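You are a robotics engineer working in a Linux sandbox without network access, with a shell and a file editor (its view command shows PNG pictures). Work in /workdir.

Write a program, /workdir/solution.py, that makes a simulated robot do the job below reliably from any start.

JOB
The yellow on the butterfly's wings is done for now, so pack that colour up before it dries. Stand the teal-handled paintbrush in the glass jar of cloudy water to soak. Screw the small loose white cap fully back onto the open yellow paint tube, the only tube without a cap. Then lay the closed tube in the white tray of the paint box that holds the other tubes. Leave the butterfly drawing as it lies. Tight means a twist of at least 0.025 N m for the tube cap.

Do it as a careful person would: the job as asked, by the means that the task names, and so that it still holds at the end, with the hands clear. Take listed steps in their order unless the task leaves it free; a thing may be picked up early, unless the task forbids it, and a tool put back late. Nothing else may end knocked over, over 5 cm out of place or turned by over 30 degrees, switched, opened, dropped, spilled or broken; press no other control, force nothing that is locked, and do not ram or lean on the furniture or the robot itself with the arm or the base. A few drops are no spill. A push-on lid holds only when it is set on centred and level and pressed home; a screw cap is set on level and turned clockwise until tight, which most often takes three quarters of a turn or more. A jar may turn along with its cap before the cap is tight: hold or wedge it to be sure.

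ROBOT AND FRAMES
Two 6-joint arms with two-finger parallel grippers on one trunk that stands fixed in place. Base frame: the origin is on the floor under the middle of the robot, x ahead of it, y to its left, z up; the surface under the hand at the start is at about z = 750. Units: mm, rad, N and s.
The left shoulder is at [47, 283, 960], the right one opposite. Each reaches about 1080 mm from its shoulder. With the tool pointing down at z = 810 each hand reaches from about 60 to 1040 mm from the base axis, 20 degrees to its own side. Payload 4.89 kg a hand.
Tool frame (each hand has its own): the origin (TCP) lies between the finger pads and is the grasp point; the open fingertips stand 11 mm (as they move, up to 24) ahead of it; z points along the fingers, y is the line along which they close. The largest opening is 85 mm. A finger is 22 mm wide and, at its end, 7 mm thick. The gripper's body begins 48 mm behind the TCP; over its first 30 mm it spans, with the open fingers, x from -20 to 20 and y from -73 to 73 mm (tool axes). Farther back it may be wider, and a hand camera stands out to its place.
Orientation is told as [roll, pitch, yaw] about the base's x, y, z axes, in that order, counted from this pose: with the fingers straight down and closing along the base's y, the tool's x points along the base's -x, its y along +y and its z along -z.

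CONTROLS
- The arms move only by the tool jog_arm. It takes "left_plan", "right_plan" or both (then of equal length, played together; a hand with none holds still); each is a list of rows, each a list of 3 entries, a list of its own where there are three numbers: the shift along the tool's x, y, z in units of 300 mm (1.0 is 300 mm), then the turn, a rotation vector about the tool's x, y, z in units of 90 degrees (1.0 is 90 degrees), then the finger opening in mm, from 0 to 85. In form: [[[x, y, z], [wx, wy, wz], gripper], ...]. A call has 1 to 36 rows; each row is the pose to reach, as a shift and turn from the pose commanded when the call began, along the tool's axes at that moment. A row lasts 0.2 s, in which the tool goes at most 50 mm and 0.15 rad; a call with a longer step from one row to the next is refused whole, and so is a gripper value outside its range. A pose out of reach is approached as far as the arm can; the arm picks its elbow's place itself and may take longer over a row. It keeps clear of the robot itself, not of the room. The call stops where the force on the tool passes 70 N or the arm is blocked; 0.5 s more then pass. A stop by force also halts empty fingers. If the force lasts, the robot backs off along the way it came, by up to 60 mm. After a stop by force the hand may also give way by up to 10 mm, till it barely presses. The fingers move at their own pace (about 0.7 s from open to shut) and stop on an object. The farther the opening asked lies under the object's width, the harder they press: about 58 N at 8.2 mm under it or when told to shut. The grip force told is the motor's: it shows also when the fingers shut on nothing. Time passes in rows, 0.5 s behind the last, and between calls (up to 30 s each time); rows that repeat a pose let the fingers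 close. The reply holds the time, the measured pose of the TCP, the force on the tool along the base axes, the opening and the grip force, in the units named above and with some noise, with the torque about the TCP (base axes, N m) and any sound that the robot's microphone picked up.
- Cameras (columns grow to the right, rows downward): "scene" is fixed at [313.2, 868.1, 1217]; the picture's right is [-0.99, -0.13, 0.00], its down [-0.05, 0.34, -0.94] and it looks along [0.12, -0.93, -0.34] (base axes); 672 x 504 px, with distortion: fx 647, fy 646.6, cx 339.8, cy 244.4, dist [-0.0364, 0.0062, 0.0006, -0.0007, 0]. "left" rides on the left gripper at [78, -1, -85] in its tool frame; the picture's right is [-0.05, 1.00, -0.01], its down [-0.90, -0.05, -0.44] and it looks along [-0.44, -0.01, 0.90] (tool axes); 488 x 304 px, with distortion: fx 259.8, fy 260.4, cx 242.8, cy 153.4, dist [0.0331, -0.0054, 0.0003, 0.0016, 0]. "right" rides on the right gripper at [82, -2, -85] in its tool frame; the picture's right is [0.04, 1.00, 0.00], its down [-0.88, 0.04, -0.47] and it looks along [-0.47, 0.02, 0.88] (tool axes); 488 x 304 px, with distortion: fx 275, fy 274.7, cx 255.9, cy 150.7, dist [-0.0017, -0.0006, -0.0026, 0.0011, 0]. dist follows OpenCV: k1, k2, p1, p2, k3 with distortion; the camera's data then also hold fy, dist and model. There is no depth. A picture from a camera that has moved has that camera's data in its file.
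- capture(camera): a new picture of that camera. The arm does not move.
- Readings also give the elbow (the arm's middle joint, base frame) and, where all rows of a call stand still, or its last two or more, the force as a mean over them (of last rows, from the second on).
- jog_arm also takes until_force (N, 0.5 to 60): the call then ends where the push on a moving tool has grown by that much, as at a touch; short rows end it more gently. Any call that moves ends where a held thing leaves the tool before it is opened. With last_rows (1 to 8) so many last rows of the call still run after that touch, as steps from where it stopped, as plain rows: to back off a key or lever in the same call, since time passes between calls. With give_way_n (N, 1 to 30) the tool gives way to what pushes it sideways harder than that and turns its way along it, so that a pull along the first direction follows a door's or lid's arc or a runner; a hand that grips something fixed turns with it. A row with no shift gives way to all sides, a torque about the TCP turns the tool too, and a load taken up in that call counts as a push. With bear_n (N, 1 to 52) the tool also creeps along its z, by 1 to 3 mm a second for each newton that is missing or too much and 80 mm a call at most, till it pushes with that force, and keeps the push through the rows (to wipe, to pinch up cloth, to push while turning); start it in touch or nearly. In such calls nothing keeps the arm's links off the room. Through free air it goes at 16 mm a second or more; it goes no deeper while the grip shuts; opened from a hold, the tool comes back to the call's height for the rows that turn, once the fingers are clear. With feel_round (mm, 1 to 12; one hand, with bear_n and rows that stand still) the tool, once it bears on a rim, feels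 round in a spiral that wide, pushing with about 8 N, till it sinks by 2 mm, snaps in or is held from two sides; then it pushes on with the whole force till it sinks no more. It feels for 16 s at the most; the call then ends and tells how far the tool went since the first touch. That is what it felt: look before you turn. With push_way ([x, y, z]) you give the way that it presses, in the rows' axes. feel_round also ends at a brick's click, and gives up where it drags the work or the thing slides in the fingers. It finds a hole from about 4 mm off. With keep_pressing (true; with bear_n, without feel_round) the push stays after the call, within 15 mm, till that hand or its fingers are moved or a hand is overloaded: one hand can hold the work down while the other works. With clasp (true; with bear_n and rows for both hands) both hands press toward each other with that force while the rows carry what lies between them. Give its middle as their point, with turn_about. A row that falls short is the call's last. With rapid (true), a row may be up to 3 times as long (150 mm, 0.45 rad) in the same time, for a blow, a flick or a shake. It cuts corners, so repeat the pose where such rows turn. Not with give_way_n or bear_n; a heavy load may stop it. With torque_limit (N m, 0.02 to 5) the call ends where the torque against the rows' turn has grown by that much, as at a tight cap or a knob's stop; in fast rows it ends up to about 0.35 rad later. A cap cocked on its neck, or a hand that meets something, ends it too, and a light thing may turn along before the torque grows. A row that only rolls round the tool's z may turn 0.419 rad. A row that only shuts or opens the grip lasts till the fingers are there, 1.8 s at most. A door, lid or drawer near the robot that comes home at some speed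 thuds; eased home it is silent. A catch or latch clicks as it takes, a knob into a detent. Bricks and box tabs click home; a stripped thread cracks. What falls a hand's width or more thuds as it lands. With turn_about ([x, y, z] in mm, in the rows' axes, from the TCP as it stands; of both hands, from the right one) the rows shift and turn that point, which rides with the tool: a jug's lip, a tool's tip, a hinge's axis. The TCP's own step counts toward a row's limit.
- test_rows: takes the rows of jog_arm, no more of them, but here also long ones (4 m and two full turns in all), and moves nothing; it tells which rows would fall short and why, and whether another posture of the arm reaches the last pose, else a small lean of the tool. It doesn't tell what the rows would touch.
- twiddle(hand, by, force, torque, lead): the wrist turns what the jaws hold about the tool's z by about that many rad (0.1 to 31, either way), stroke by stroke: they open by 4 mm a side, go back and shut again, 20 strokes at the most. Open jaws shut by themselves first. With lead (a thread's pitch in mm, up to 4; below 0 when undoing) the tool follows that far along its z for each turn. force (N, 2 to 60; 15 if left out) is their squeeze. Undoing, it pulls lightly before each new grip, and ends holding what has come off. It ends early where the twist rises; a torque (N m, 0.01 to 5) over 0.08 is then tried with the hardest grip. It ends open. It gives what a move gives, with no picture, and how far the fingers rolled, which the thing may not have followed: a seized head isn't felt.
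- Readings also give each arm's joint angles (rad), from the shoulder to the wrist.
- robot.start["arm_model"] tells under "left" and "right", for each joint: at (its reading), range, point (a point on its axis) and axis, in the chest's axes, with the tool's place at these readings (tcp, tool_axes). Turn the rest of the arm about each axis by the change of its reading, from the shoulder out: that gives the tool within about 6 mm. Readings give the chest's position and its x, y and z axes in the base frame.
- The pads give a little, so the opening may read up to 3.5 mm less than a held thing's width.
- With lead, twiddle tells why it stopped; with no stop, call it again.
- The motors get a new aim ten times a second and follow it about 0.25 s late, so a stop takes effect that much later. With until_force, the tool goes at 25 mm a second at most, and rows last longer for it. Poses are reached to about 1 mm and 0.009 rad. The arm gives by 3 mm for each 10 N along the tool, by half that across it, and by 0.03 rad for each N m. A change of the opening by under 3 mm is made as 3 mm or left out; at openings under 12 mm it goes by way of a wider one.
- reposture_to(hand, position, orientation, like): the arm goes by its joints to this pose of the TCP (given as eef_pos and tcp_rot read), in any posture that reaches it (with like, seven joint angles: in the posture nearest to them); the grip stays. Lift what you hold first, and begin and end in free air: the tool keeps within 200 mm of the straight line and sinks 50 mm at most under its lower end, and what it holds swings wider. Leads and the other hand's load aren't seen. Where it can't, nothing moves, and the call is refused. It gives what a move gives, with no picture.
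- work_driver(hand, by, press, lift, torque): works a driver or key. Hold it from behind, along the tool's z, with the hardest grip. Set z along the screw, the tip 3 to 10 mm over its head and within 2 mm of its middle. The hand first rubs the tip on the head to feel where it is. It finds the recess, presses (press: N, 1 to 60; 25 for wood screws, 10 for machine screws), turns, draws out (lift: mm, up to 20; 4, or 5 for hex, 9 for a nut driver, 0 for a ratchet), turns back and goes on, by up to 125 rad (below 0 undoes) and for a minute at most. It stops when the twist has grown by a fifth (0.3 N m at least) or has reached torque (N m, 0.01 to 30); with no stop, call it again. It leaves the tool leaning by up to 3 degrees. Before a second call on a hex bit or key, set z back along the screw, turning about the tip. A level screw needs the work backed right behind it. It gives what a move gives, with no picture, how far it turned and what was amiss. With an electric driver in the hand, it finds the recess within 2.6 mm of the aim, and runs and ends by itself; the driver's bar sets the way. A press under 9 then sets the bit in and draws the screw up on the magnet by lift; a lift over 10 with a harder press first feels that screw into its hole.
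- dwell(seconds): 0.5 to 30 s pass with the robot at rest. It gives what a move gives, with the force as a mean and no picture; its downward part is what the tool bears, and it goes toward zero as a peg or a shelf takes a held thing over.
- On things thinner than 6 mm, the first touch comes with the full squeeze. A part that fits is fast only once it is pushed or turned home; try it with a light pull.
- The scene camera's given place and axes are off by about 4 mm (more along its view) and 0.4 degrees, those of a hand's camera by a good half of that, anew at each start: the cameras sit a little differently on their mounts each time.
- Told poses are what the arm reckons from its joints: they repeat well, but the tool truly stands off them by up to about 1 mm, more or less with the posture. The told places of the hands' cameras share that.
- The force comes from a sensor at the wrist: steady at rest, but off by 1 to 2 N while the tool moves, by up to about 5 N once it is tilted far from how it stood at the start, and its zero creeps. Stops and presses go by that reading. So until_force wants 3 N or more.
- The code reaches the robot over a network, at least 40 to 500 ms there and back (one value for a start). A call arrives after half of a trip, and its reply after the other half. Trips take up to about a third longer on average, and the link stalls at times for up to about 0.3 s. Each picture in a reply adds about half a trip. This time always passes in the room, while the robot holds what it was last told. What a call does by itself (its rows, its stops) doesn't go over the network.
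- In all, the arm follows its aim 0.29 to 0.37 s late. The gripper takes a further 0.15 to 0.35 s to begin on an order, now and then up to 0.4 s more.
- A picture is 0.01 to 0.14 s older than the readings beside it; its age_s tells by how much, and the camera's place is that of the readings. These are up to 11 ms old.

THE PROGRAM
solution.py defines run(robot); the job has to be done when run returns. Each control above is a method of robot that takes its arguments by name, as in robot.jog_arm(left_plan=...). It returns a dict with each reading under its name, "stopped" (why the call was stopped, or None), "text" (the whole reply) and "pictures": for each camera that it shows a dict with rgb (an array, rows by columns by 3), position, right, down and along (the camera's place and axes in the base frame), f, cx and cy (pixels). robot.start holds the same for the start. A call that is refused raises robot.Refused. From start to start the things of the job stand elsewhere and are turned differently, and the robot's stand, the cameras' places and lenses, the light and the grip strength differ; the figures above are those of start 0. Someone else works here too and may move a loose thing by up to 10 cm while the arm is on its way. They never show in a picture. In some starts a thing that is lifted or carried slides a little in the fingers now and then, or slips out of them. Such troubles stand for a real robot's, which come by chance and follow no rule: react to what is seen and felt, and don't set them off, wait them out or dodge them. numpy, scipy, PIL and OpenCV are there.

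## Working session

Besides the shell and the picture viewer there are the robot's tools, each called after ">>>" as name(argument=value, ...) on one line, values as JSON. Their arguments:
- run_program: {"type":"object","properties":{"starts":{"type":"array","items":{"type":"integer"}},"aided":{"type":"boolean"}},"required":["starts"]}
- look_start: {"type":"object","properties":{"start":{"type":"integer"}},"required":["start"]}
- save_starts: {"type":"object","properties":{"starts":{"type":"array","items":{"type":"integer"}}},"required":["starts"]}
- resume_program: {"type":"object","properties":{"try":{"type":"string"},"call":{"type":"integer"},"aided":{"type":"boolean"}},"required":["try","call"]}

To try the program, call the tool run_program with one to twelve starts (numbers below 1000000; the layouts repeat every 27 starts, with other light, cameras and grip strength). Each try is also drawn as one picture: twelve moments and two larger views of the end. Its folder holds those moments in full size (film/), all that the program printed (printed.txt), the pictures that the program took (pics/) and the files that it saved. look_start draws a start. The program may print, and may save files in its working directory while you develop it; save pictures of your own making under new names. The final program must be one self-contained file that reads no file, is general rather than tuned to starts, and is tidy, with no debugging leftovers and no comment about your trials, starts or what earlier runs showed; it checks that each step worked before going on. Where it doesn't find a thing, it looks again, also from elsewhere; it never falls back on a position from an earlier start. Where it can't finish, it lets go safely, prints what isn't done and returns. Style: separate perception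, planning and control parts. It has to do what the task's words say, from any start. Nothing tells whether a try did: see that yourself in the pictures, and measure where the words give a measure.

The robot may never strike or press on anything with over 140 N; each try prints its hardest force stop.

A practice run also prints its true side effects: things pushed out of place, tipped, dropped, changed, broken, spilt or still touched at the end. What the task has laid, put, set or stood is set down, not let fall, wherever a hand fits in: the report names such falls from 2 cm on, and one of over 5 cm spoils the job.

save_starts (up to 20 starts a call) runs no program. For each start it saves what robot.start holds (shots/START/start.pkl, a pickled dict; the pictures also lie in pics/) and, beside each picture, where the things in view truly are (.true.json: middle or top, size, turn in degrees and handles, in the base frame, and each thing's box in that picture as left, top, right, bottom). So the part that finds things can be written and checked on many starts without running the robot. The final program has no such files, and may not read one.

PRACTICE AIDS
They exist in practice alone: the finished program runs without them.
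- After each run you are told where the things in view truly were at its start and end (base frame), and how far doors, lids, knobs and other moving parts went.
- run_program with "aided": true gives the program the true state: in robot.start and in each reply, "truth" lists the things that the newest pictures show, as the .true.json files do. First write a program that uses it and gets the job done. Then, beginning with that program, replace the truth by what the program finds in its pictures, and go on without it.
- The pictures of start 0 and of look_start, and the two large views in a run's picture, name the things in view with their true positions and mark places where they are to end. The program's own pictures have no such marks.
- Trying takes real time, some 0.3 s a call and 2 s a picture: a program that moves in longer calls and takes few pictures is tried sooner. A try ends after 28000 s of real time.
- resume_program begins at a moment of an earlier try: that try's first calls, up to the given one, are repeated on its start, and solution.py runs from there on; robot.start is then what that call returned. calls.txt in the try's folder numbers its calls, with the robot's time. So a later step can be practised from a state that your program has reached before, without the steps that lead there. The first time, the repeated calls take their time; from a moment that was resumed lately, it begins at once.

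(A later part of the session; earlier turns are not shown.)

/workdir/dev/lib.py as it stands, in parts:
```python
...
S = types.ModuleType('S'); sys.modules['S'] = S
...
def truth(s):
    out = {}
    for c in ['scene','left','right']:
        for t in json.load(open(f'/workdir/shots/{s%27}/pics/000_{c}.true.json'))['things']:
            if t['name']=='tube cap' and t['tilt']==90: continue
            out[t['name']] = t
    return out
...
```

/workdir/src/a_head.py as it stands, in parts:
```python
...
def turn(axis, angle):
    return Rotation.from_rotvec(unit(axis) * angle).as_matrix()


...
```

```bash
cd /workdir && cat src/c_find.py src/d_cap.py
```

```text
@dataclass
class Pose:
    """Where a thing lies on the table, and how well its pattern matched there."""
    point: np.ndarray
    yaw: float = 0.0
    score: float = 0.0

    def place(self, points):
        return self.point + np.asarray(points, float) @ turn(Z, self.yaw).T


def patch(xs, ys, z, step=2.0):
    return np.array([[x, y, z] for x in np.arange(xs[0], xs[1] + 0.01, step)
                     for y in np.arange(ys[0], ys[1] + 0.01, step)], float)


def rings(radii, z, count=24):
    return np.vstack([circle(count) * radius + z * Z for radius in radii])


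def pattern_score(view, pattern, pose):
    """A pattern is a list of (layer, points, weight): the weighted sum of the layers' means."""
    total = 0.0
    for layer, points, weight in pattern:
        pixels = view.project(pose.place(points))
        clear = read_pixels(view.clear, pixels)
        total += weight * (read_pixels(layer, pixels) * clear).sum() / max(clear.sum(), 0.5 * len(points))
    return float(total)


def stamp(points, step):
    cells = np.round(points[:, :2] / step).astype(int)
    reach = np.abs(cells).max()
    kernel = np.zeros((2 * reach + 1, 2 * reach + 1), np.float32)
    np.add.at(kernel, tuple((cells + reach).T), 1 / len(points))
    return kernel


def spread(flat, points, step):
    """The mean of a level map over the points, for every place of their origin."""
    return cv2.filter2D(flat, -1, stamp(points, step), borderType=cv2.BORDER_CONSTANT)


def peaks(scores, grid, count, apart):
    scores, found = scores.copy(), []
    for _ in range(count):
        cell = np.unravel_index(scores.argmax(), scores.shape)
        found.append(cell)
        scores[np.linalg.norm(grid - grid[cell], axis=2) < apart] = -np.inf
    return found


def search_pattern(view, pattern, centre, half, step, yaws=(0.0,), count=1):
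    """The best poses of a pattern within a square of the table."""
    grid = level_grid(centre, half, step)
    maps = [view.sample(layer * view.clear, grid + points[:, 2].mean() * Z) for layer, points, _ in pattern]
    best, best_yaw = np.full(grid.shape[:2], -np.inf), np.zeros(grid.shape[:2])
    for yaw in yaws:
        scores = sum(weight * spread(flat, points @ turn(Z, yaw).T, step)
                     for flat, (_, points, weight) in zip(maps, pattern))
        best_yaw[scores > best] = yaw
        best = np.maximum(best, scores)
    return [Pose(grid[cell], best_yaw[cell], best[cell]) for cell in peaks(best, grid, count, 30)]


def refine_pose(score, pose, shift=2.0, swing=0.0):
    """Climbs from a pose to the nearest maximum of score(pose)."""
    scales = np.array([shift, shift, swing] if swing else [shift, shift])

    def moved(change):
        change = change * scales
        return Pose(pose.point + [change[0], change[1], 0], pose.yaw + (change[2] if swing else 0))

    simplex = np.vstack([np.zeros(len(scales)), np.eye(len(scales))])
    fit = minimize(lambda change: -score(moved(change)), simplex[0], method="Nelder-Mead",
                   options={"initial_simplex": simplex, "xatol": 0.02, "fatol": 1e-4, "maxfev": 200})
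    best = moved(fit.x)
    return Pose(best.point, best.yaw, -fit.fun)


def refine_pattern(view, pattern, pose, shift=2.0, swing=0.0):
    return refine_pose(lambda trial: pattern_score(view, pattern, trial), pose, shift, swing)


# ---- Brush: its pose is the middle of the teal handle, with yaw toward the blunt end ----

BRUSH_RADIUS = 3.5
BRUSH_TEAL_LENGTH = 121
BRUSH_TIP = -102
BRUSH_END = 98


def find_brush(view, table):
    teal = view.teal * view.clear
    blobs = cv2.morphologyEx((teal > 0.3).astype(np.uint8), cv2.MORPH_CLOSE, np.ones((7, 7), np.uint8))
    count, labels, stats, _ = cv2.connectedComponentsWithStats(blobs)
    best = None
    for label in range(1, count):
        if stats[label, cv2.CC_STAT_AREA] < 30:
            continue
        rows, columns = np.nonzero(labels == label)
        points = view.on_plane(np.c_[columns, rows], (table + BRUSH_RADIUS) * Z)
        weights = teal[rows, columns] + 1e-3
        middle = np.average(points, axis=0, weights=weights)
        variances, directions = np.linalg.eigh(np.cov(points[:, :2].T, aweights=weights))
        if variances[0] > 4.0 ** 2:
            continue
        along = np.r_[directions[:, 1], 0]
        steps = np.arange(-130.0, 130.0)
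        covered = steps[view.sample(teal, middle + steps[:, None] * along) > 0.4]
        if len(covered) < 0.5 * BRUSH_TEAL_LENGTH or abs(np.ptp(covered) / BRUSH_TEAL_LENGTH - 1) > 0.18:
            continue
        middle = middle + along * (covered[0] + covered[-1]) / 2
        beyond = (np.ptp(covered) / 2 + np.arange(4.0, 26.0))[:, None] * along
        ahead, behind = (view.sample(view.light, middle + side * beyond).mean() for side in (1, -1))
        found = Pose(at_height(middle, table), azimuth(along if ahead < behind else -along), abs(ahead - behind))
        if best is None or found.score > best.score:
            best = found
    return best


# ---- Jar ----

JAR_RADIUS = 37
JAR_HEIGHT = 92
JAR_FLOOR = 6


def dark_lines(view):
    return ramp(cv2.morphologyEx(view.light, cv2.MORPH_BLACKHAT, np.ones((7, 7), np.uint8)), 0.05, 0.25)


def find_jar(view, centre, half):
    """Looks for the dark lines of the glass rim all round a patch of cloudy water."""
    step = 2.0
    grid = level_grid(centre, half, step)
    lines = view.sample(dark_lines(view) * view.clear, grid + (JAR_HEIGHT - 6) * Z)
    lines = cv2.dilate(lines, np.ones((3, 3), np.uint8))
    arcs = np.sort([spread(lines, arc, step) for arc in np.split(circle(72) * 31, 12)], axis=0)
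    cloudy = ramp(view.greenish, 0.01, 0.06) * (1 - ramp(view.cool, 0.15, 0.25)) * view.clear
    water = spread(view.sample(cloudy, grid + JAR_HEIGHT / 2 * Z), rings((6, 12, 18, 24), 0), step)
    busy = spread(lines, rings((4, 9, 14), 0), step)
    scores = arcs[:8].mean(axis=0) * (0.25 + 0.75 * water) * (1 - busy)
    cell = peaks(scores, grid, 1, 0)[0]
    return Pose(grid[cell], 0.0, float(scores[cell])) if scores[cell] > 0.22 else None


def brush_in_jar(view, jar):
    """How much teal shows along the best line that stands on the jar's floor and passes its mouth."""
    feet = jar + rings((0, 16, 32), JAR_FLOOR, 16)
    mouths = jar + rings((8, 16, 22, 28), JAR_HEIGHT, 72)
    ways = mouths[None] - feet[:, None]
    ways /= np.linalg.norm(ways, axis=2, keepdims=True)
    points = feet[:, None, None] + ways[:, :, None] * np.arange(95.0, 156.0, 6)[:, None]
    return float(view.sample(view.teal * view.clear, points).mean(axis=2).max())


# ---- Tube: its pose is its middle, with yaw toward the neck ----

TUBE_TAIL, TUBE_SHOULDER, TUBE_NECK = -35.0, 29.5, 35.0
TUBE_LABEL = 10.5
TUBE_SLOPE = 0.09


def tube_axis_point(along):
    """A point of the lying tube's axis, which rises from the flat tail to the round shoulder."""
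    return np.array([along, 0.0, 4.7 + TUBE_SLOPE * along])


def tube_outline(margin):
    """Points that far outside the outline of the lying tube, the neck left out."""
    points = []
    for along in np.arange(TUBE_TAIL + 2, TUBE_SHOULDER - 1, 2):
        half = np.interp(along, [-28, 0, TUBE_SHOULDER], [10, 8.3, 7.1]) + margin
        points += [tube_axis_point(along) + side * half * Y for side in (-1, 1)]
    points += [tube_axis_point(TUBE_TAIL - margin) + y * Y for y in np.linspace(-8, 8, 16)]
    points += [tube_axis_point(TUBE_SHOULDER + margin) + y * Y for y in (-6.2, -5.8, 5.8, 6.2)]
    return np.array(points)


def tube_label(margin):
    angles = circle(32)
    points = np.sign(angles) * np.abs(angles) ** 0.7 * [14.5 + margin, 7.5 + margin, 0] + TUBE_LABEL * X
    points[:, 2] = 4.7 + TUBE_SLOPE * points[:, 0] + np.interp(points[:, 0], [-4, 25], [4, 7]) * np.abs(angles[:, 0])
    return points


def find_tube(view, centre, half):
    solid = np.maximum(view.grey, view.yellow)
    solid = cv2.morphologyEx(solid, cv2.MORPH_CLOSE, np.ones((3, 3), np.uint8))
    shape = [(solid, patch((-32, 26), (-5, 5), 5), 1.0),
             (solid, np.vstack([tube_outline(5), tube_outline(8), patch((48, 52), (-8, 8), 5)]), -1.0),
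             (view.yellow, patch((0, 22), (-4, 4), 9), 0.3),
             (view.yellow, patch((-32, -10), (-6, 6), 4), -0.5)]
    edges = [(solid, np.vstack([tube_outline(-0.7), tube_outline(-1.8)]), 1.0),
             (solid, np.vstack([tube_outline(0.7), tube_outline(1.8)]), -1.0),
             (view.yellow, np.vstack([tube_label(-1), tube_label(-2.5)]), 0.5),
             (view.yellow, np.vstack([tube_label(1), tube_label(2.5)]), -0.5)]
    rough = search_pattern(view, shape, centre, half, 2.5, np.radians(np.arange(0, 360, 10)))[0]
    rough = refine_pattern(view, shape, rough, 2.0, 0.06)
    if rough.score < 0.72:
        return None
    both_ways = [rough, Pose(rough.place([-5.5, 0, 0]), rough.yaw + np.pi)]
    return max((refine_pattern(view, edges, pose, 1.5, 0.03) for pose in both_ways), key=lambda pose: pose.score)


# ---- Tray: its pose is the middle of its two rows of tubes, with yaw toward their tails ----

SLOTS = np.array([[x, y, 0.0] for x in (-41.3, 41.3) for y in 17.0 * np.arange(-4, 5)])
TRAY_TOP = 17.0


def slot_points(points):
    return (SLOTS[:, None] + points[None]).reshape(-1, 3)


def printed(view):
    """Marks what is neither white nor light grey."""
    white = (view.grey > 0.9) & (view.clear > 0) & (view.light > -0.3)
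    if white.sum() < 50:
        return np.ones_like(view.grey)
    tint = np.hypot(view.cool - np.median(view.cool[white]), view.greenish - np.median(view.greenish[white]))
    return np.maximum(ramp(tint, 0.15, 0.45), ramp(-view.light, 0.7, 1.1))


def find_tray(view, centre, half, guess=None):
    colour = printed(view)
    label = -TUBE_LABEL
    bands = [(colour, slot_points(patch((label - 9, label + 9), (-4.5, 4.5), 14, 3)), 1.0),
             (colour, slot_points(patch((16, 31), (-6, 6), 12, 3)), -0.5),
             (colour, slot_points(patch((-41, -29), (-6, 6), 14, 3)), -0.5),
             (view.grey, np.vstack([patch((-86, -80), (-84, 78), 14, 6), patch((54, 84), (-84, 78), 14, 6)]), 0.5),
             (view.grey, np.vstack([patch((-112, -100), (-84, 78), 14, 6), patch((100, 112), (-84, 78), 14, 6)]), -0.3)]
    flanks = np.vstack([patch((label - 11, label + 15), (y, y), 12.5) for y in (-8.5, 8.5)])
    ends = np.vstack([patch((x - 1, x + 1), (-3, 3), 14) for x in (label - 16, label + 16)])
    labels = [(colour, slot_points(patch((label - 13, label + 13), (-4, 4), 13.5)), 1.0),
              (colour, slot_points(flanks), -0.7),
              (colour, slot_points(ends), -0.3)]
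    yaws = np.radians(np.arange(0, 360, 6)) if guess is None else guess + np.radians(np.arange(-24, 25, 4))
    rough = refine_pattern(view, bands, search_pattern(view, bands, centre, half, 3.0, yaws)[0], 3.0, 0.03)
    if rough.score < 0.75:
        return None
    fits = [refine_pattern(view, labels, Pose(rough.place(y * Y), rough.yaw), 1.5, 0.015) for y in (-17, -6, 6, 17)]
    return max(fits, key=lambda pose: pose.score + pattern_score(view, bands + tray_sides(view), pose))


def tray_sides(view):
    inside = np.vstack([patch((-80, 80), (y, y + 4), 15, 4) for y in (-82, 78)])
    outside = np.vstack([patch((-80, 80), (y, y + 4), 15, 4) for y in (-101, 97)])
    return [(view.grey, inside, 0.5), (view.grey, outside, -0.5)]


def find_empty_slot(view, tray):
    """The slot that shows neither a label nor lettering, as the pose of a tube's tail direction."""
    colour, lettering = printed(view), dark_lines(view)
    contents = [(colour, patch((-20, 0), (-4, 4), 13), 1.0), (lettering, patch((-18, 22), (-3, 3), 12, 1), 1.5)]
    slots = [Pose(tray.place(slot), tray.yaw) for slot in SLOTS]
    slots = [slot for slot in slots if view.sample(view.clear, slot.place(contents[1][1])).mean() > 0.9]
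    for slot in slots:
        slot.score = pattern_score(view, contents, slot)
    emptiest = min(slots, key=lambda slot: slot.score, default=None)
    return emptiest if emptiest is not None and emptiest.score < 0.35 else None


# ---- Cap ----

CAP_LENGTH = 12.0
CAP_MOUTH_RADIUS, CAP_TOP_RADIUS = 5.5, 4.6


def cap_candidates(view, centre, half):
    """Small grey spots with bare table round them, the likeliest first."""
    solid = np.maximum.reduce([view.grey, view.yellow, ramp(-view.light, 0.9, 1.3)])
    spot = [(view.grey * (1 - view.teal), rings((1, 2.5, 4), 9), 1.0), (solid, rings((13, 16, 19), 6), -2.0)]
    return [pose for pose in search_pattern(view, spot, centre, half, 1.5, count=4) if pose.score > 0.3]
```

```bash
cd /workdir && cat dev/base.py dev/lib.py; cat /tmp/t.py; cat solution.py | tail -120
```

```text
import pickle
import numpy as np, cv2
from scipy.spatial.transform import Rotation as Rot
DOWN = np.diag([-1.0, 1.0, -1.0])
def rot(axis, a):
    axis = np.asarray(axis, float)
    return Rot.from_rotvec(axis / np.linalg.norm(axis) * a).as_matrix()
X, Y, Z = np.eye(3)
class Arm:
    def __init__(s, bot, name):
        s.bot, s.name = bot, name
        s.grip = 85.0
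        s.sync()
    def rd(s, k): return s.bot.last[f"{s.name}_{k}"]
    @property
    def pos(s): return np.array(s.rd("eef_pos"))
    @property
    def R(s): return Rot.from_euler("xyz", s.rd("tcp_rot")).as_matrix() @ DOWN
    def sync(s): s.cp, s.cR = s.pos, s.R
    def rows(s, poses):
        return [[(s.cR.T @ (p - s.cp) / 300).tolist(), (Rot.from_matrix(s.cR.T @ R).as_rotvec() / (np.pi / 2)).tolist(), float(g)] for p, R, g in poses]
    def play(s, poses, **kw):
        for i in range(0, len(poses), 36):
            ch = poses[i:i + 36]
            r = s.bot.call("jog_arm", **{f"{s.name}_plan": s.rows(ch)}, **kw)
            s.grip = ch[-1][2]
            if r["stopped"] or "bear_n" in kw:
                s.sync(); return r
            s.cp, s.cR = ch[-1][0], ch[-1][1]
        return r
    def move(s, p=None, R=None, grip=None, step=45, astep=0.14, hold=0, **kw):
        p = s.cp if p is None else np.asarray(p, float)
        R = s.cR if R is None else R
        g = s.grip if grip is None else grip
        rv = Rot.from_matrix(R @ s.cR.T).as_rotvec()
        n = int(max(1, np.ceil(np.linalg.norm(p - s.cp) / step), np.ceil(np.linalg.norm(rv) / astep)))
        poses = [(s.cp + (p - s.cp) * k / n, Rot.from_rotvec(rv * k / n).as_matrix() @ s.cR, g) for k in range(1, n + 1)]
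        return s.play(poses + [poses[-1]] * hold, **kw)
    def show(s, tag=""):
        print(tag, s.name, "pos", s.pos, "cmd", s.cp.round(1), "rot", s.rd("tcp_rot"), "F", s.rd("force"), "T", s.rd("wrist_torque"), "w", s.rd("gripper_width"), "gf", s.rd("grasp_force"), "stop", s.bot.last["stopped"])
class Bot:
    def __init__(s, robot):
        s.robot, s.last = robot, robot.start
        s.L, s.Rr = Arm(s, "left"), Arm(s, "right")
        s.n = 0
    def call(s, f, **kw):
        r = getattr(s.robot, f)(**kw)
        if "left_eef_pos" in r: s.last = r
        return r
    def cap(s, cam):
        r = s.call("capture", camera=cam)
        s.truth = r.get("truth")
        return r["pictures"][cam]
def find(truth, name, pred=lambda t: True):
    if isinstance(truth, dict): truth = truth["things"]
    for t in truth:
        if t["name"] == name and pred(t): return t
def settle(A, p, Rm, n=3, tol=0.15):
    p = np.asarray(p, float)
    for _ in range(n):
        e = p - A.pos; dR = Rm @ A.R.T
        if np.linalg.norm(e) < tol and Rot.from_matrix(dR).magnitude() < 0.003: break
        A.move(A.cp + e, dR @ A.cR, hold=1)
        print("   settle", (p - A.pos).round(2), Rot.from_matrix(Rm @ A.R.T).as_rotvec().round(4))
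def extra(r): return [l for l in r["text"].split("\n") if not l.startswith(("left_", "right_", "chest", "clock", "left joints", "right joints"))]
from scipy.optimize import least_squares
def project(pic, P, shift=0):
    A = np.array([pic["right"], pic["down"], pic["along"]])
    q = (np.atleast_2d(P) - pic["position"] - shift) @ A.T
    x, y = q[:, 0] / q[:, 2], q[:, 1] / q[:, 2]
    k1, k2, p1, p2, k3 = pic["dist"]; r2 = x * x + y * y; g = 1 + r2 * (k1 + r2 * (k2 + r2 * k3))
    return np.c_[pic["f"] * (x * g + 2 * p1 * x * y + p2 * (r2 + 2 * x * x)) + pic["cx"], pic["fy"] * (y * g + p1 * (r2 + 2 * y * y) + 2 * p2 * x * y) + pic["cy"]]
def spot(ch, uv, rad, r_in, r_out):
    g = cv2.GaussianBlur(ch.astype(np.float32), (0, 0), 1.0)
    best = None
    th = np.linspace(0, 2 * np.pi, 16, endpoint=False)
    u0, v0 = np.round(uv).astype(int)
    U, V = np.meshgrid(np.arange(u0 - rad, u0 + rad + 1), np.arange(v0 - rad, v0 + rad + 1))
    U, V = U.astype(np.float32), V.astype(np.float32)
    ring = np.max([cv2.remap(g, U + np.float32(r_out * np.cos(t)), V + np.float32(r_out * np.sin(t)), 1) for t in th], 0)
    sc = cv2.remap(g, U, V, 1) - ring
    i = np.unravel_index(sc.argmax(), sc.shape); c = np.array([U[i], V[i]])
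    for _ in range(3):
        w = np.clip(cv2.remap(g, U, V, 1) - ring[i], 0, None) * (np.hypot(U - c[0], V - c[1]) < r_out)
        c = np.array([(w * U).sum(), (w * V).sum()]) / w.sum()
    return c, sc[i]
def measure(b, neck, n, Rl):
    L, R = b.L, b.Rr
    obs, obs2 = [], []
    for k, h in ((1, 44), (0, 44), (0, 60), (-1, 44), (-1.6, 44)):
        L.move(neck + n * h, R=Rl @ rot(Z, k * np.pi / 2), hold=1)
        pic = b.cap("left"); f = pic["rgb"].astype(float)
        c, s = spot((f[..., 0] + f[..., 1]) / 2 - f[..., 2], project(pic, neck)[0], 14, 3, 5.5)
        obs.append((pic, L.R, c))
        pic = b.cap("right")
        c2, s2 = spot(-pic["rgb"].mean(2), project(pic, L.pos + L.R @ [0, 0, 26.5])[0], 12, 3, 7.5)
        obs2.append((pic, L.pos, L.R, c2)); print(k, c.round(1), round(s), c2.round(1), round(s2))
    f1 = least_squares(lambda x: np.r_[np.ravel([project(p, x[:3], Rm @ x[3:])[0] - c for p, Rm, c in obs]), x[3:] * 0.15], np.r_[neck, 0, 0, 0])
    f2 = least_squares(lambda x: np.r_[np.ravel([project(p, q + Rm @ [x[0], x[1], 26.5], x[2:])[0] - c for p, q, Rm, c in obs2]), x[2:] * 0.15], np.zeros(5))
    print("neck", f1.x.round(2), f1.fun.round(2)); print("cap", f2.x.round(2), f2.fun.round(2))
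    return f1.x[:3], f2.x[:2]
import glob, json, pickle, sys, types
import numpy as np, cv2
from PIL import Image
S = types.ModuleType('S'); sys.modules['S'] = S
exec(compile(''.join(open(f).read() for f in sorted(glob.glob('/workdir/src/*.py'))), 'src', 'exec'), S.__dict__)
np.set_printoptions(precision=2, suppress=True, linewidth=200)
def truth(s):
    out = {}
    for c in ['scene','left','right']:
        for t in json.load(open(f'/workdir/shots/{s%27}/pics/000_{c}.true.json'))['things']:
            if t['name']=='tube cap' and t['tilt']==90: continue
            out[t['name']] = t
    return out
def shot(s, cam):
    d = pickle.load(open(f'/workdir/shots/{s}/start.pkl','rb'))
    hid = [] if cam=='scene' else [b @ S.DOWN.T + d[cam+'_eef_pos'] for b in S.finger_boxes(85)]
    return S.View(d['pictures'][cam], hid)
def pic(path):
    p = json.load(open(path[:-4]+'.json')); p['rgb'] = np.array(Image.open(path).convert('RGB')); return p
def tile(ims, cols, out='/tmp/a.png'):
    ims = [np.clip(i,0,255).astype(np.uint8) for i in ims]
    ims = [np.dstack([i]*3) if i.ndim==2 else i for i in ims]
    h, w = max(i.shape[0] for i in ims), max(i.shape[1] for i in ims)
    W = np.zeros((h*((len(ims)+cols-1)//cols), w*cols, 3), np.uint8)
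    for k,i in enumerate(ims): W[h*(k//cols):h*(k//cols)+i.shape[0], w*(k%cols):w*(k%cols)+i.shape[1]] = i
    Image.fromarray(W).save(out)
def ortho(v, c, yaw, hx, hy, step, layer=None, grid=10):
    a, b = np.arange(-hx, hx, step), np.arange(-hy, hy, step)
    P = np.array(c,float) + a[None,:,None]*S.heading(yaw) + b[:,None,None]*S.heading(yaw-np.pi/2)
    im = v.sample(v.rgb if layer is None else layer, P).copy()
    if grid:
        for i in np.where(np.abs((a+step/2) % grid) < step)[0]:
            for j in np.where(np.abs((b+step/2) % grid) < step)[0]: im[j:j+2,i:i+2] = (255,0,0) if abs(a[i])>1 and abs(b[j])>1 else (0,0,255)
    return im
import sys,time; sys.path.insert(0,'/workdir/dev')
from lib import *
def e(p,t,yo=None):
    if p is None: return 'None'
    if t is None: return f'?{p.point[:2]} {p.score:.2f}'
    s=f"{np.round(p.point[:2]-t['centre'][:2]).astype(int)} {p.score:.2f}"
    if yo is not None: s+=f" {np.degrees(S.wrap(p.yaw-np.radians(t['yaw']+yo))):.0f}d"
    return s
for s in range(17):
    T = truth(s); z=T['water jar']['foot_top_z'][0]; L,R=shot(s,'left'),shot(s,'right'); t0=time.time()
    c=np.array([600,0,z])
    tr=S.find_tray(R,np.array([850,-300,z]),300); sl=tr and S.find_empty_slot(R,tr)
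    print(s,'B',e(S.find_brush(L,z),T['teal paintbrush'],90),'J',e(S.find_jar(L,np.array([600,300,z]),450),T['water jar']),'T',e(S.find_tube(L,c,400),T['lemon yellow paint tube'],90),e(S.find_tube(R,c,400),T['lemon yellow paint tube'],90),
      'C',[e(p,T.get('tube cap')) for p in S.cap_candidates(R,np.array([480,-100,z]),250)],'Y',e(tr,T['moulded tube tray'],90), sl and (np.round(S.turn(S.Z,-tr.yaw)@(sl.point-tr.point))[:2].tolist(),round(sl.score,2)), f'{time.time()-t0:.1f}s')
P='/workdir/runs/002_start1/pics/'; T=truth(1)
V=lambda n:S.View(pic(P+n+'.png'))
for n in ('030_left','032_left'): print(e(S.find_jar(V(n),np.array([400,400,742]),300),T['water jar']))
for n in ('002_right','004_right','007_right'): print(e(S.find_tube(V(n),np.array([460,20,742]),100),T['lemon yellow paint tube'],90))
for n in ('018_right','020_right'):
    tr=S.find_tray(V(n),np.array([880,-240,742]),200); print(e(tr,T['moulded tube tray'],90), tr and S.find_empty_slot(V(n),tr))
from scipy.spatial.transform import Rotation as Rot
DOWN = np.diag([-1.0, 1.0, -1.0])
def rot(axis, a):
    axis = np.asarray(axis, float)
    return Rot.from_rotvec(axis / np.linalg.norm(axis) * a).as_matrix()
X, Y, Z = np.eye(3)
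class Arm:
    def __init__(s, bot, name):
        s.bot, s.name = bot, name
        s.grip = 85.0
        s.sync()
    def rd(s, k): return s.bot.last[f"{s.name}_{k}"]
    @property
    def pos(s): return np.array(s.rd("eef_pos"))
    @property
    def R(s): return Rot.from_euler("xyz", s.rd("tcp_rot")).as_matrix() @ DOWN
    def sync(s): s.cp, s.cR = s.pos, s.R
    def rows(s, poses):
        return [[(s.cR.T @ (p - s.cp) / 300).tolist(), (Rot.from_matrix(s.cR.T @ R).as_rotvec() / (np.pi / 2)).tolist(), float(g)] for p, R, g in poses]
    def play(s, poses, **kw):
        for i in range(0, len(poses), 36):
            ch = poses[i:i + 36]
            r = s.bot.call("jog_arm", **{f"{s.name}_plan": s.rows(ch)}, **kw)
            s.grip = ch[-1][2]
            if r["stopped"] or "bear_n" in kw:
                s.sync(); return r
            s.cp, s.cR = ch[-1][0], ch[-1][1]
        return r
    def move(s, p=None, R=None, grip=None, step=45, astep=0.14, hold=0, **kw):
        p = s.cp if p is None else np.asarray(p, float)
        R = s.cR if R is None else R
        g = s.grip if grip is None else grip
        rv = Rot.from_matrix(R @ s.cR.T).as_rotvec()
        n = int(max(1, np.ceil(np.linalg.norm(p - s.cp) / step), np.ceil(np.linalg.norm(rv) / astep)))
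        poses = [(s.cp + (p - s.cp) * k / n, Rot.from_rotvec(rv * k / n).as_matrix() @ s.cR, g) for k in range(1, n + 1)]
        return s.play(poses + [poses[-1]] * hold, **kw)
    def show(s, tag=""):
        print(tag, s.name, "pos", s.pos, "cmd", s.cp.round(1), "rot", s.rd("tcp_rot"), "F", s.rd("force"), "T", s.rd("wrist_torque"), "w", s.rd("gripper_width"), "gf", s.rd("grasp_force"), "stop", s.bot.last["stopped"])
class Bot:
    def __init__(s, robot):
        s.robot, s.last = robot, robot.start
        s.L, s.Rr = Arm(s, "left"), Arm(s, "right")
        s.n = 0
    def call(s, f, **kw):
        r = getattr(s.robot, f)(**kw)
        if "left_eef_pos" in r: s.last = r
        return r
    def cap(s, cam):
        r = s.call("capture", camera=cam)
        s.truth = r.get("truth")
        return r["pictures"][cam]
def find(truth, name, pred=lambda t: True):
    if isinstance(truth, dict): truth = truth["things"]
    for t in truth:
        if t["name"] == name and pred(t): return t
def settle(A, p, Rm, n=3, tol=0.15):
    p = np.asarray(p, float)
    for _ in range(n):
        e = p - A.pos; dR = Rm @ A.R.T
        if np.linalg.norm(e) < tol and Rot.from_matrix(dR).magnitude() < 0.003: break
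        A.move(A.cp + e, dR @ A.cR, hold=1)
        print("   settle", (p - A.pos).round(2), Rot.from_matrix(Rm @ A.R.T).as_rotvec().round(4))
def extra(r): return [l for l in r["text"].split("\n") if not l.startswith(("left_", "right_", "chest", "clock", "left joints", "right joints"))]
from scipy.optimize import least_squares
def project(pic, P, shift=0):
    A = np.array([pic["right"], pic["down"], pic["along"]])
    q = (np.atleast_2d(P) - pic["position"] - shift) @ A.T
    x, y = q[:, 0] / q[:, 2], q[:, 1] / q[:, 2]
    k1, k2, p1, p2, k3 = pic["dist"]; r2 = x * x + y * y; g = 1 + r2 * (k1 + r2 * (k2 + r2 * k3))
    return np.c_[pic["f"] * (x * g + 2 * p1 * x * y + p2 * (r2 + 2 * x * x)) + pic["cx"], pic["fy"] * (y * g + p1 * (r2 + 2 * y * y) + 2 * p2 * x * y) + pic["cy"]]
def spot(ch, uv, rad, r_in, r_out):
    g = cv2.GaussianBlur(ch.astype(np.float32), (0, 0), 1.0)
    best = None
    th = np.linspace(0, 2 * np.pi, 16, endpoint=False)
    u0, v0 = np.round(uv).astype(int)
    U, V = np.meshgrid(np.arange(u0 - rad, u0 + rad + 1), np.arange(v0 - rad, v0 + rad + 1))
    U, V = U.astype(np.float32), V.astype(np.float32)
    ring = np.max([cv2.remap(g, U + np.float32(r_out * np.cos(t)), V + np.float32(r_out * np.sin(t)), 1) for t in th], 0)
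    sc = cv2.remap(g, U, V, 1) - ring
    i = np.unravel_index(sc.argmax(), sc.shape); c = np.array([U[i], V[i]])
    for _ in range(3):
        w = np.clip(cv2.remap(g, U, V, 1) - ring[i], 0, None) * (np.hypot(U - c[0], V - c[1]) < r_out)
        c = np.array([(w * U).sum(), (w * V).sum()]) / w.sum()
    return c, sc[i]
def measure(b, neck, n, Rl):
    L, R = b.L, b.Rr
    obs, obs2 = [], []
    for k, h in ((1, 44), (0, 44), (0, 60), (-1, 44), (-1.6, 44)):
        L.move(neck + n * h, R=Rl @ rot(Z, k * np.pi / 2), hold=1)
        pic = b.cap("left"); f = pic["rgb"].astype(float)
        c, s = spot((f[..., 0] + f[..., 1]) / 2 - f[..., 2], project(pic, neck)[0], 14, 3, 5.5)
        obs.append((pic, L.R, c))
        pic = b.cap("right")
        c2, s2 = spot(-pic["rgb"].mean(2), project(pic, L.pos + L.R @ [0, 0, 26.5])[0], 12, 3, 7.5)
        obs2.append((pic, L.pos, L.R, c2)); print(k, c.round(1), round(s), c2.round(1), round(s2))
    f1 = least_squares(lambda x: np.r_[np.ravel([project(p, x[:3], Rm @ x[3:])[0] - c for p, Rm, c in obs]), x[3:] * 0.15], np.r_[neck, 0, 0, 0])
    f2 = least_squares(lambda x: np.r_[np.ravel([project(p, q + Rm @ [x[0], x[1], 26.5], x[2:])[0] - c for p, q, Rm, c in obs2]), x[2:] * 0.15], np.zeros(5))
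    print("neck", f1.x.round(2), f1.fun.round(2)); print("cap", f2.x.round(2), f2.fun.round(2))
    return f1.x[:3], f2.x[:2]
def run(robot):
    b = Bot(robot); L, R = b.L, b.Rr
    L.grip, R.grip = 8, 14.8
    a = np.radians(58)
    n = R.R @ [-np.cos(0.09), 0, -np.sin(0.09)]
    Rl = rot(X, a + 0.09 - np.pi / 2) @ DOWN
    neck, off = np.array([480.62, -164.29, 827.12]), [0.46, -0.26]
    def st(tag):
        m = L.pos + L.R @ [off[0], off[1], 26.5]
        tr = np.array(R.rd("wrist_torque")) - np.cross(neck - R.pos, R.rd("force")) / 1000
        print(tag, (Rl.T @ (m - neck)).round(1), "F", (Rl.T @ L.rd("force")).round(1), "Tz", round(float(n @ L.rd("wrist_torque")), 3), round(float(n @ tr), 3), R.rd("gripper_width"), R.rd("grasp_force"), L.rd("grasp_force"), [e[:70] for e in extra(b.last)])
    R.move(grip=11.5); st("firm")
    b.call("dwell", seconds=10); st("dwell"); b.cap("right"); b.cap("left")
    L.move(grip=20)
    for i in range(2): L.move(R=L.cR @ rot(Z, -2.55), astep=0.4, hold=3 * i)
    st("wound"); b.cap("right"); b.cap("left"); L.move(grip=6); st("grip")
    for i in range(3):
        L.move(L.cp - n * 0.2, R=L.cR @ rot(Z, 1.2), astep=0.25, hold=4); st(f"turn{i}")
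    for i in range(15):
        L.move(R=L.cR @ rot(Z, 0.15), astep=0.25, hold=5); st(f"fine{i}")
    b.cap("right"); b.cap("left")
```

```bash
cd /workdir && cat dev/mont.py dev/crops.py; python3 - <<'E'
import pickle, json
d=pickle.load(open('shots/1/start.pkl','rb'))
for k,v in d.items():
    if k not in('pictures',): print(k, ':', str(v)[:1800])
E
cat shots/1/pics/000_right.true.json | head -c 3000
```

```text
import sys
from PIL import Image, ImageDraw
# usage: mont.py out cols scale files...
out, cols, sc, files = sys.argv[1], int(sys.argv[2]), float(sys.argv[3]), sys.argv[4:]
ims = [Image.open(f).convert('RGB') for f in files]
ims = [i.resize((int(i.width*sc), int(i.height*sc)), Image.BICUBIC) for i in ims]
w, h = max(i.width for i in ims), max(i.height for i in ims)
W = Image.new('RGB', (w*cols, h*((len(ims)+cols-1)//cols)))
for k, (i, f) in enumerate(zip(ims, files)):
    ImageDraw.Draw(i).text((3, 3), '/'.join(f.split('/')[-3:]).replace('pics/',''), fill=(255, 0, 255))
    W.paste(i, (w*(k % cols), h*(k//cols)))
W.save(out)
import sys, glob
from PIL import Image, ImageDraw
d, n = sys.argv[1], int(sys.argv[2])
fs = [f for f in sorted(glob.glob(f'/workdir/runs/{d}/pics/*.png')) if 'scene' not in f][-n:]
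W = Image.new('RGB', (330*min(n,6), 330*((n+5)//6)))
for k, f in enumerate(fs):
    box = (215,165,325,275) if 'left' in f else (200,190,310,300)
    i = Image.open(f).crop(box).resize((330,330), Image.BICUBIC); ImageDraw.Draw(i).text((2,2), f.split('/')[-1], fill=(255,0,255))
    W.paste(i, (330*(k%6), 330*(k//6)))
W.save('/tmp/a.png')
stopped : None
text : clock: 0.0
left_eef_pos: [512.0, 316.2, 1134.3]
left_tcp_rot: [0.0, 0.0, 0.0]
left_force: [0.0, 0.0, 0.0]
left_wrist_torque: [0.0, 0.0, 0.0]
left_gripper_width: 85.2
left_grasp_force: 0.0
left_joint angles: [-0.066, -0.113, 0.0, 1.698, 1.585, 1.571, -0.066]
left_elbow: [13.0, 410.0, 1381.8]
right_eef_pos: [554.1, -84.7, 1122.6]
right_tcp_rot: [0.0, 0.0, 0.002]
right_force: [0.0, 0.0, 0.0]
right_wrist_torque: [0.0, 0.0, 0.0]
right_gripper_width: 85.2
right_grasp_force: 0.0
right_joint angles: [0.37, 0.213, 0.0, 1.384, 1.597, 1.569, 0.368]
right_elbow: [140.9, -381.0, 1374.7]
chest position: [0.1, -0.2, 960.0]
chest axes: [[1.0, 0.0, 0.0], [0.0, 1.0, 0.0], [0.0, 0.0, 1.0]]
clock : 0.0
left_eef_pos : [512.0, 316.2, 1134.3]
left_tcp_rot : [0.0, 0.0, 0.0]
left_force : [0.0, 0.0, 0.0]
left_wrist_torque : [0.0, 0.0, 0.0]
left_gripper_width : 85.2
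left_grasp_force : 0.0
left_joint angles : [-0.066, -0.113, 0.0, 1.698, 1.585, 1.571, -0.066]
left_elbow : [13.0, 410.0, 1381.8]
right_eef_pos : [554.1, -84.7, 1122.6]
right_tcp_rot : [0.0, 0.0, 0.002]
right_force : [0.0, 0.0, 0.0]
right_wrist_torque : [0.0, 0.0, 0.0]
right_gripper_width : 85.2
right_grasp_force : 0.0
right_joint angles : [0.37, 0.213, 0.0, 1.384, 1.597, 1.569, 0.368]
right_elbow : [140.9, -381.0, 1374.7]
chest position : [0.1, -0.2, 960.0]
chest axes : [[1.0, 0.0, 0.0], [0.0, 1.0, 0.0], [0.0, 0.0, 1.0]]
arm_model : {'left': {'at': [-0.06702, -0.11257, 0.0, 1.69855, 1.58511, 1.57097, -0.06632], 'range': [[-2.96706, 2.96706], [-1.65806, 1.95477], [0.0, 0.0], [0.03491, 2.86234], [-1.15192, 4.76475], [-2.96706, 2.96706], [-3.05433, 3.05433]], 'point': [[60.0, 420.0, 0.0], [69.2, 282.3, 0.0], [69.2, 282.3, 0.0], [12.8, 409.8, 422.3], [403.9, 436.1, 416.4], [412.4, 309.3, 416.4], [512.1, 316.1, 316.3]], 'axis': [[0.0, 0.0, -1.0], [-0.067, 0.9978, 0.0], [0.0, 0.0, 0.0], [-0.067, 0.9978, 0.0], [0.067, -0.9978, 0.0], [0.9978, 0.067, -0.0008], [0.0008, 0.0, 1.0]], 'slides': [False, False, False, False, False, False, False], 'tcp': [512.0, 316.1, 174.2], 'tool_axes': [[-1.0, -0.0007, 0.0008], [-0.0007, 1.0, 0.0], [-0.0008, 0.0, -1.0]]}, 'right': {'at': [0.36966, 0.21345, 0.0, 1.3844, 1.59767, 1.56992, 0.36861], 'range': [[-2.96706, 2.96706], [-1.65806, 1.95477], [0.0, 0.0], [0.03491, 2.86234], [-1.15192, 4.76475], [-2.96706, 2.96706], [-3.05433, 3.05433]], 'point': [[60.0, -420.0, 0.0], [10.1, -291.3, 0.0], [10.1, -291.3, 0.0], [141.4, -380.9, 415.4], [506.8, -239.4, 404.7], [460.9, -120.9, 404.7], [554.1, -84.7, 304.7]], 'axis': [[0.0, 0.0, 1.0], [-0.3613, 0.9325, 0.0], [0.0, 0.0, 0.0], [-0.3613, 0.9325, 0.0], [0.3613, -0.9325, 0.0], [-0.9325, -0.3613, 0.0002], [-0.0005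, 0.0008, -1.0]], 'slides': [False, False, False, False, False, False, False], 'tcp': [554.1, -84.6, 162.7], 'tool_axes': [[-1.0, -0.001, 0.0005], [-0.001, 1.0, 0.0008], [-0.0005, 0.0008, -1.0]]}}
{"time_s": 0.0, "things": [{"name": "teal paintbrush", "centre": [487.0, 275.0, 745.0], "size": [7.0, 7.0, 200.0], "yaw": 6.0, "tilt": 90, "foot_top_z": [741.0, 749.0], "box": [423, -7, 516, 14]}, {"name": "water jar", "centre": [378.0, 449.0, 788.0], "size": [74.0, 74.0, 92.0], "yaw": 40.0, "tilt": 0, "foot_top_z": [742.0, 834.0]}, {"name": "lemon yellow paint tube", "centre": [464.0, 20.0, 746.0], "size": [20.0, 14.0, 70.0], "yaw": -86.0, "tilt": 85, "foot_top_z": [735.0, 758.0], "box": [314, -13, 327, 21]}, {"name": "moulded tube tray", "centre": [896.0, -243.0, 749.0], "size": [169.0, 172.0, 12.0], "yaw": -85.0, "tilt": 0, "foot_top_z": [743.0, 755.0], "box": [141, 193, 235, 259]}, {"name": "butterfly drawing", "centre": [798.0, -20.0, 742.0], "corners": [[954.0, -112.0, 743.0], [937.0, 97.0, 743.0], [641.0, 73.0, 743.0], [658.0, -136.0, 743.0]], "top_z": 743.0, "own_corners": [[641.0, 73.0, 743.0], [658.0, -136.0, 743.0], [954.0, -112.0, 743.0], [937.0, 97.0, 743.0]], "lies_open": 1.0, "box": [228, 107, 344, 241]}, {"name": "tube cap", "centre": [492.0, -73.0, 748.0], "size": [11.0, 11.0, 12.0], "yaw": -48.0, "tilt": 0, "foot_top_z": [742.0, 754.0], "box": [254, 15, 262, 23]}, {"name": "eraser", "centre": [656.0, 251.0, 747.0], "size": [42.0, 20.0, 11.0], "yaw": -71.0, "tilt": 0, "foot_top_z": [742.0, 753.0], "box": [432, 100, 460, 119]}, {"name": "colour test sheet", "centre": [648.0, 368.0, 742.0], "corners": [[766.0, 316.0, 743.0], [737.0, 461.0, 743.0], [531.0, 420.0, 743.0], [560.0, 275.0, 743.0]], "top_z": 743.0, "own_corners": [[531.0, 420.0, 743.0], [560.0, 275.0,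 743.0], [766.0, 316.0, 743.0], [737.0, 461.0, 743.0]], "lies_open": 1.0, "box": [462, 41, 517, 160]}, {"name": "paint-stained palette", "centre": [706.0, -268.0, 750.0], "size": [189.0, 189.0, 17.0], "yaw": -119.0, "tilt": 0, "foot_top_z": [742.0, 759.0], "box": [107, 104, 212, 196]}]}
```

View /workdir/start0/pics/000_scene.png

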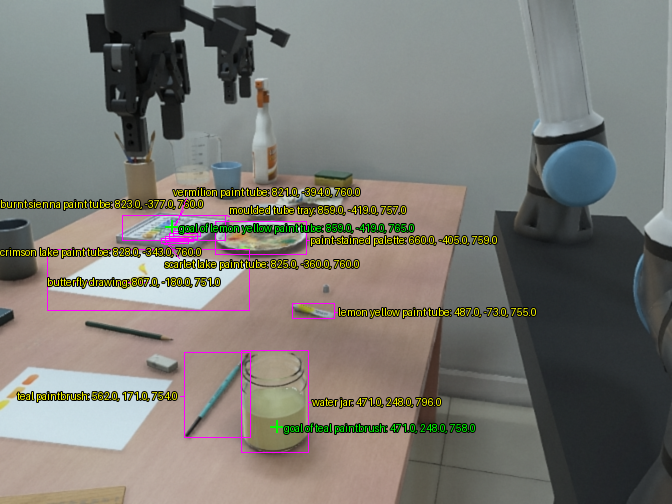

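```bash
cd /workdir && python3 - <<'E'
import sys; sys.path.insert(0,'dev')
from lib import *
for s in range(17):
    T=truth(s); f=lambda n:(tuple(int(v) for v in T[n]['centre'][:2])+(int(T[n].get('yaw',0)),)) if n in T else None
    d=pickle.load(open(f'shots/{s}/start.pkl','rb'))
    b=T['teal paintbrush']; j=np.array(T['water jar']['centre'])-b['centre']; a=np.radians(b['yaw']+90); 
    if np.sin(a)<0:a+=np.pi
    print(s,'B',f('teal paintbrush'),'J',f('water jar')[:2],'jrel',(S.turn(S.Z,-a)@j)[:2].round(),'T',f('lemon yellow paint tube'),'C',f('tube cap') and f('tube cap')[:2],'Y',f('moulded tube tray'),'P',f('paint-stained palette')[:2],'E',f('eraser') and f('eraser')[:2],'L',np.round(d['left_eef_pos']).astype(int),'R',np.round(d['right_eef_pos']).astype(int))
names=set()
for s in range(17): names|=set(truth(s))
print(names)
E
python3 dev/mont.py /tmp/a.png 3 0.8 shots/1/pics/000_scene.png shots/1/pics/000_left.png shots/1/pics/000_right.png shots/3/pics/000_scene.png shots/3/pics/000_left.png shots/3/pics/000_right.png
```

```text
0 B (562, 171, -5) J (471, 248) jrel [69. 97.] T (487, -73, -97) C None Y (859, -419, -97) P (660, -405) E None L [ 589  237 1092] R [ 663 -295 1071]
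1 B (487, 275, 6) J (378, 449) jrel [184.  90.] T (464, 20, -86) C (492, -73) Y (896, -243, -85) P (706, -268) E (656, 251) L [ 512  316 1134] R [ 554  -85 1123]
2 B (491, 249, 3) J (365, 330) jrel [ 87. 122.] T (452, -3, -89) C (458, -102) Y (868, -293, -89) P (677, -315) E (543, 175) L [ 506  240 1149] R [ 606 -165 1103]
3 B (519, 318, -172) J (411, 272) jrel [-31. 113.] T (481, 64, -85) C (498, -47) Y (909, -207, -86) P (707, -231) E (667, 275) L [ 649  344 1097] R [ 548 -119 1143]
4 B (535, 237, 3) J (414, 106) jrel [-124.  128.] T (495, -16, -89) C None Y (910, -307, -89) P (712, -325) E (649, 203) L [ 519  211 1082] R [ 652 -317 1081]
5 B (571, 176, 177) J (504, 404) jrel [224.  79.] T (489, -66, -96) C (504, -166) Y (858, -414, -97) P (666, -400) E (637, 89) L [ 551  249 1064] R [ 605 -212 1079]
6 B (501, 214, 1) J (293, 386) jrel [176. 205.] T (455, -36, -90) C (467, -127) Y (860, -340, -91) P (660, -353) E (567, 174) L [ 564  330 1107] R [ 538 -156 1066]
7 B (527, 216, -5) J (361, 265) jrel [ 34. 170.] T (457, -30, -97) C (465, -136) Y (833, -370, -96) P (635, -376) E (599, 165) L [ 529  184 1149] R [ 513 -226 1114]
8 B (489, 245, 2) J (359, 227) jrel [-13. 131.] T (446, -6, -90) C None Y (856, -304, -90) P (653, -318) E None L [ 584  215 1162] R [ 661 -293 1083]
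9 B (526, 241, -178) J (406, 258) jrel [ 21. 119.] T (464, -6, -90) C None Y (858, -325, -93) P (656, -323) E None L [ 516  216 1127] R [ 696 -358 1052]
10 B (495, 285, 4) J (382, 350) jrel [ 73. 108.] T (463, 31, -89) C (467, -62) Y (883, -249, -88) P (686, -272) E (582, 243) L [ 556  370 1069] R [ 542 -143 1124]
11 B (512, 305, 6) J (377, 304) jrel [ 13. 134.] T (476, 51, -87) C (505, -41) Y (901, -226, -87) P (713, -243) E (571, 246) L [ 604  319 1151] R [ 537 -160 1148]
12 B (542, 237, 0) J (400, 233) jrel [ -4. 142.] T (491, -14, -91) C (506, -117) Y (891, -325, -92) P (695, -322) E None L [ 495  262 1143] R [ 628 -213 1078]
13 B (542, 155, -5) J (551, 387) jrel [232.  11.] T (471, -89, -96) C (463, -196) Y (843, -433, -97) P (644, -422) E (593, 98) L [ 543  137 1085] R [ 495 -263 1074]
14 B (493, 229, -2) J (330, 427) jrel [192. 170.] T (425, -19, -94) C (422, -119) Y (812, -346, -94) P (621, -342) E (553, 167) L [ 533  301 1108] R [ 519 -212 1154]
15 B (549, 249, -177) J (377, 291) jrel [ 51. 170.] T (490, 0, -88) C (495, -98) Y (892, -310, -91) P (689, -327) E None L [ 563  286 1155] R [ 630 -243 1074]
16 B (548, 199, 176) J (377, 222) jrel [ 11. 172.] T (462, -41, -97) C (466, -153) Y (824, -397, -98) P (627, -391) E (625, 142) L [ 642  274 1102] R [ 586 -297 1084]
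{'butterfly drawing', 'moulded tube tray', 'scarlet lake paint tube', 'empty zinc white paint tube', 'stone paperweight', 'colour test sheet', 'burnt sienna paint tube', 'paint-stained palette', 'tube cap', 'lemon yellow paint tube', 'teal paintbrush', 'water jar', 'vermilion paint tube', 'eraser', 'sketching pencil', 'mixing dish', 'ruler', 'orange paint tube', 'mauve paint tube', 'crimson lake paint tube', 'ivory black paint tube'}
```

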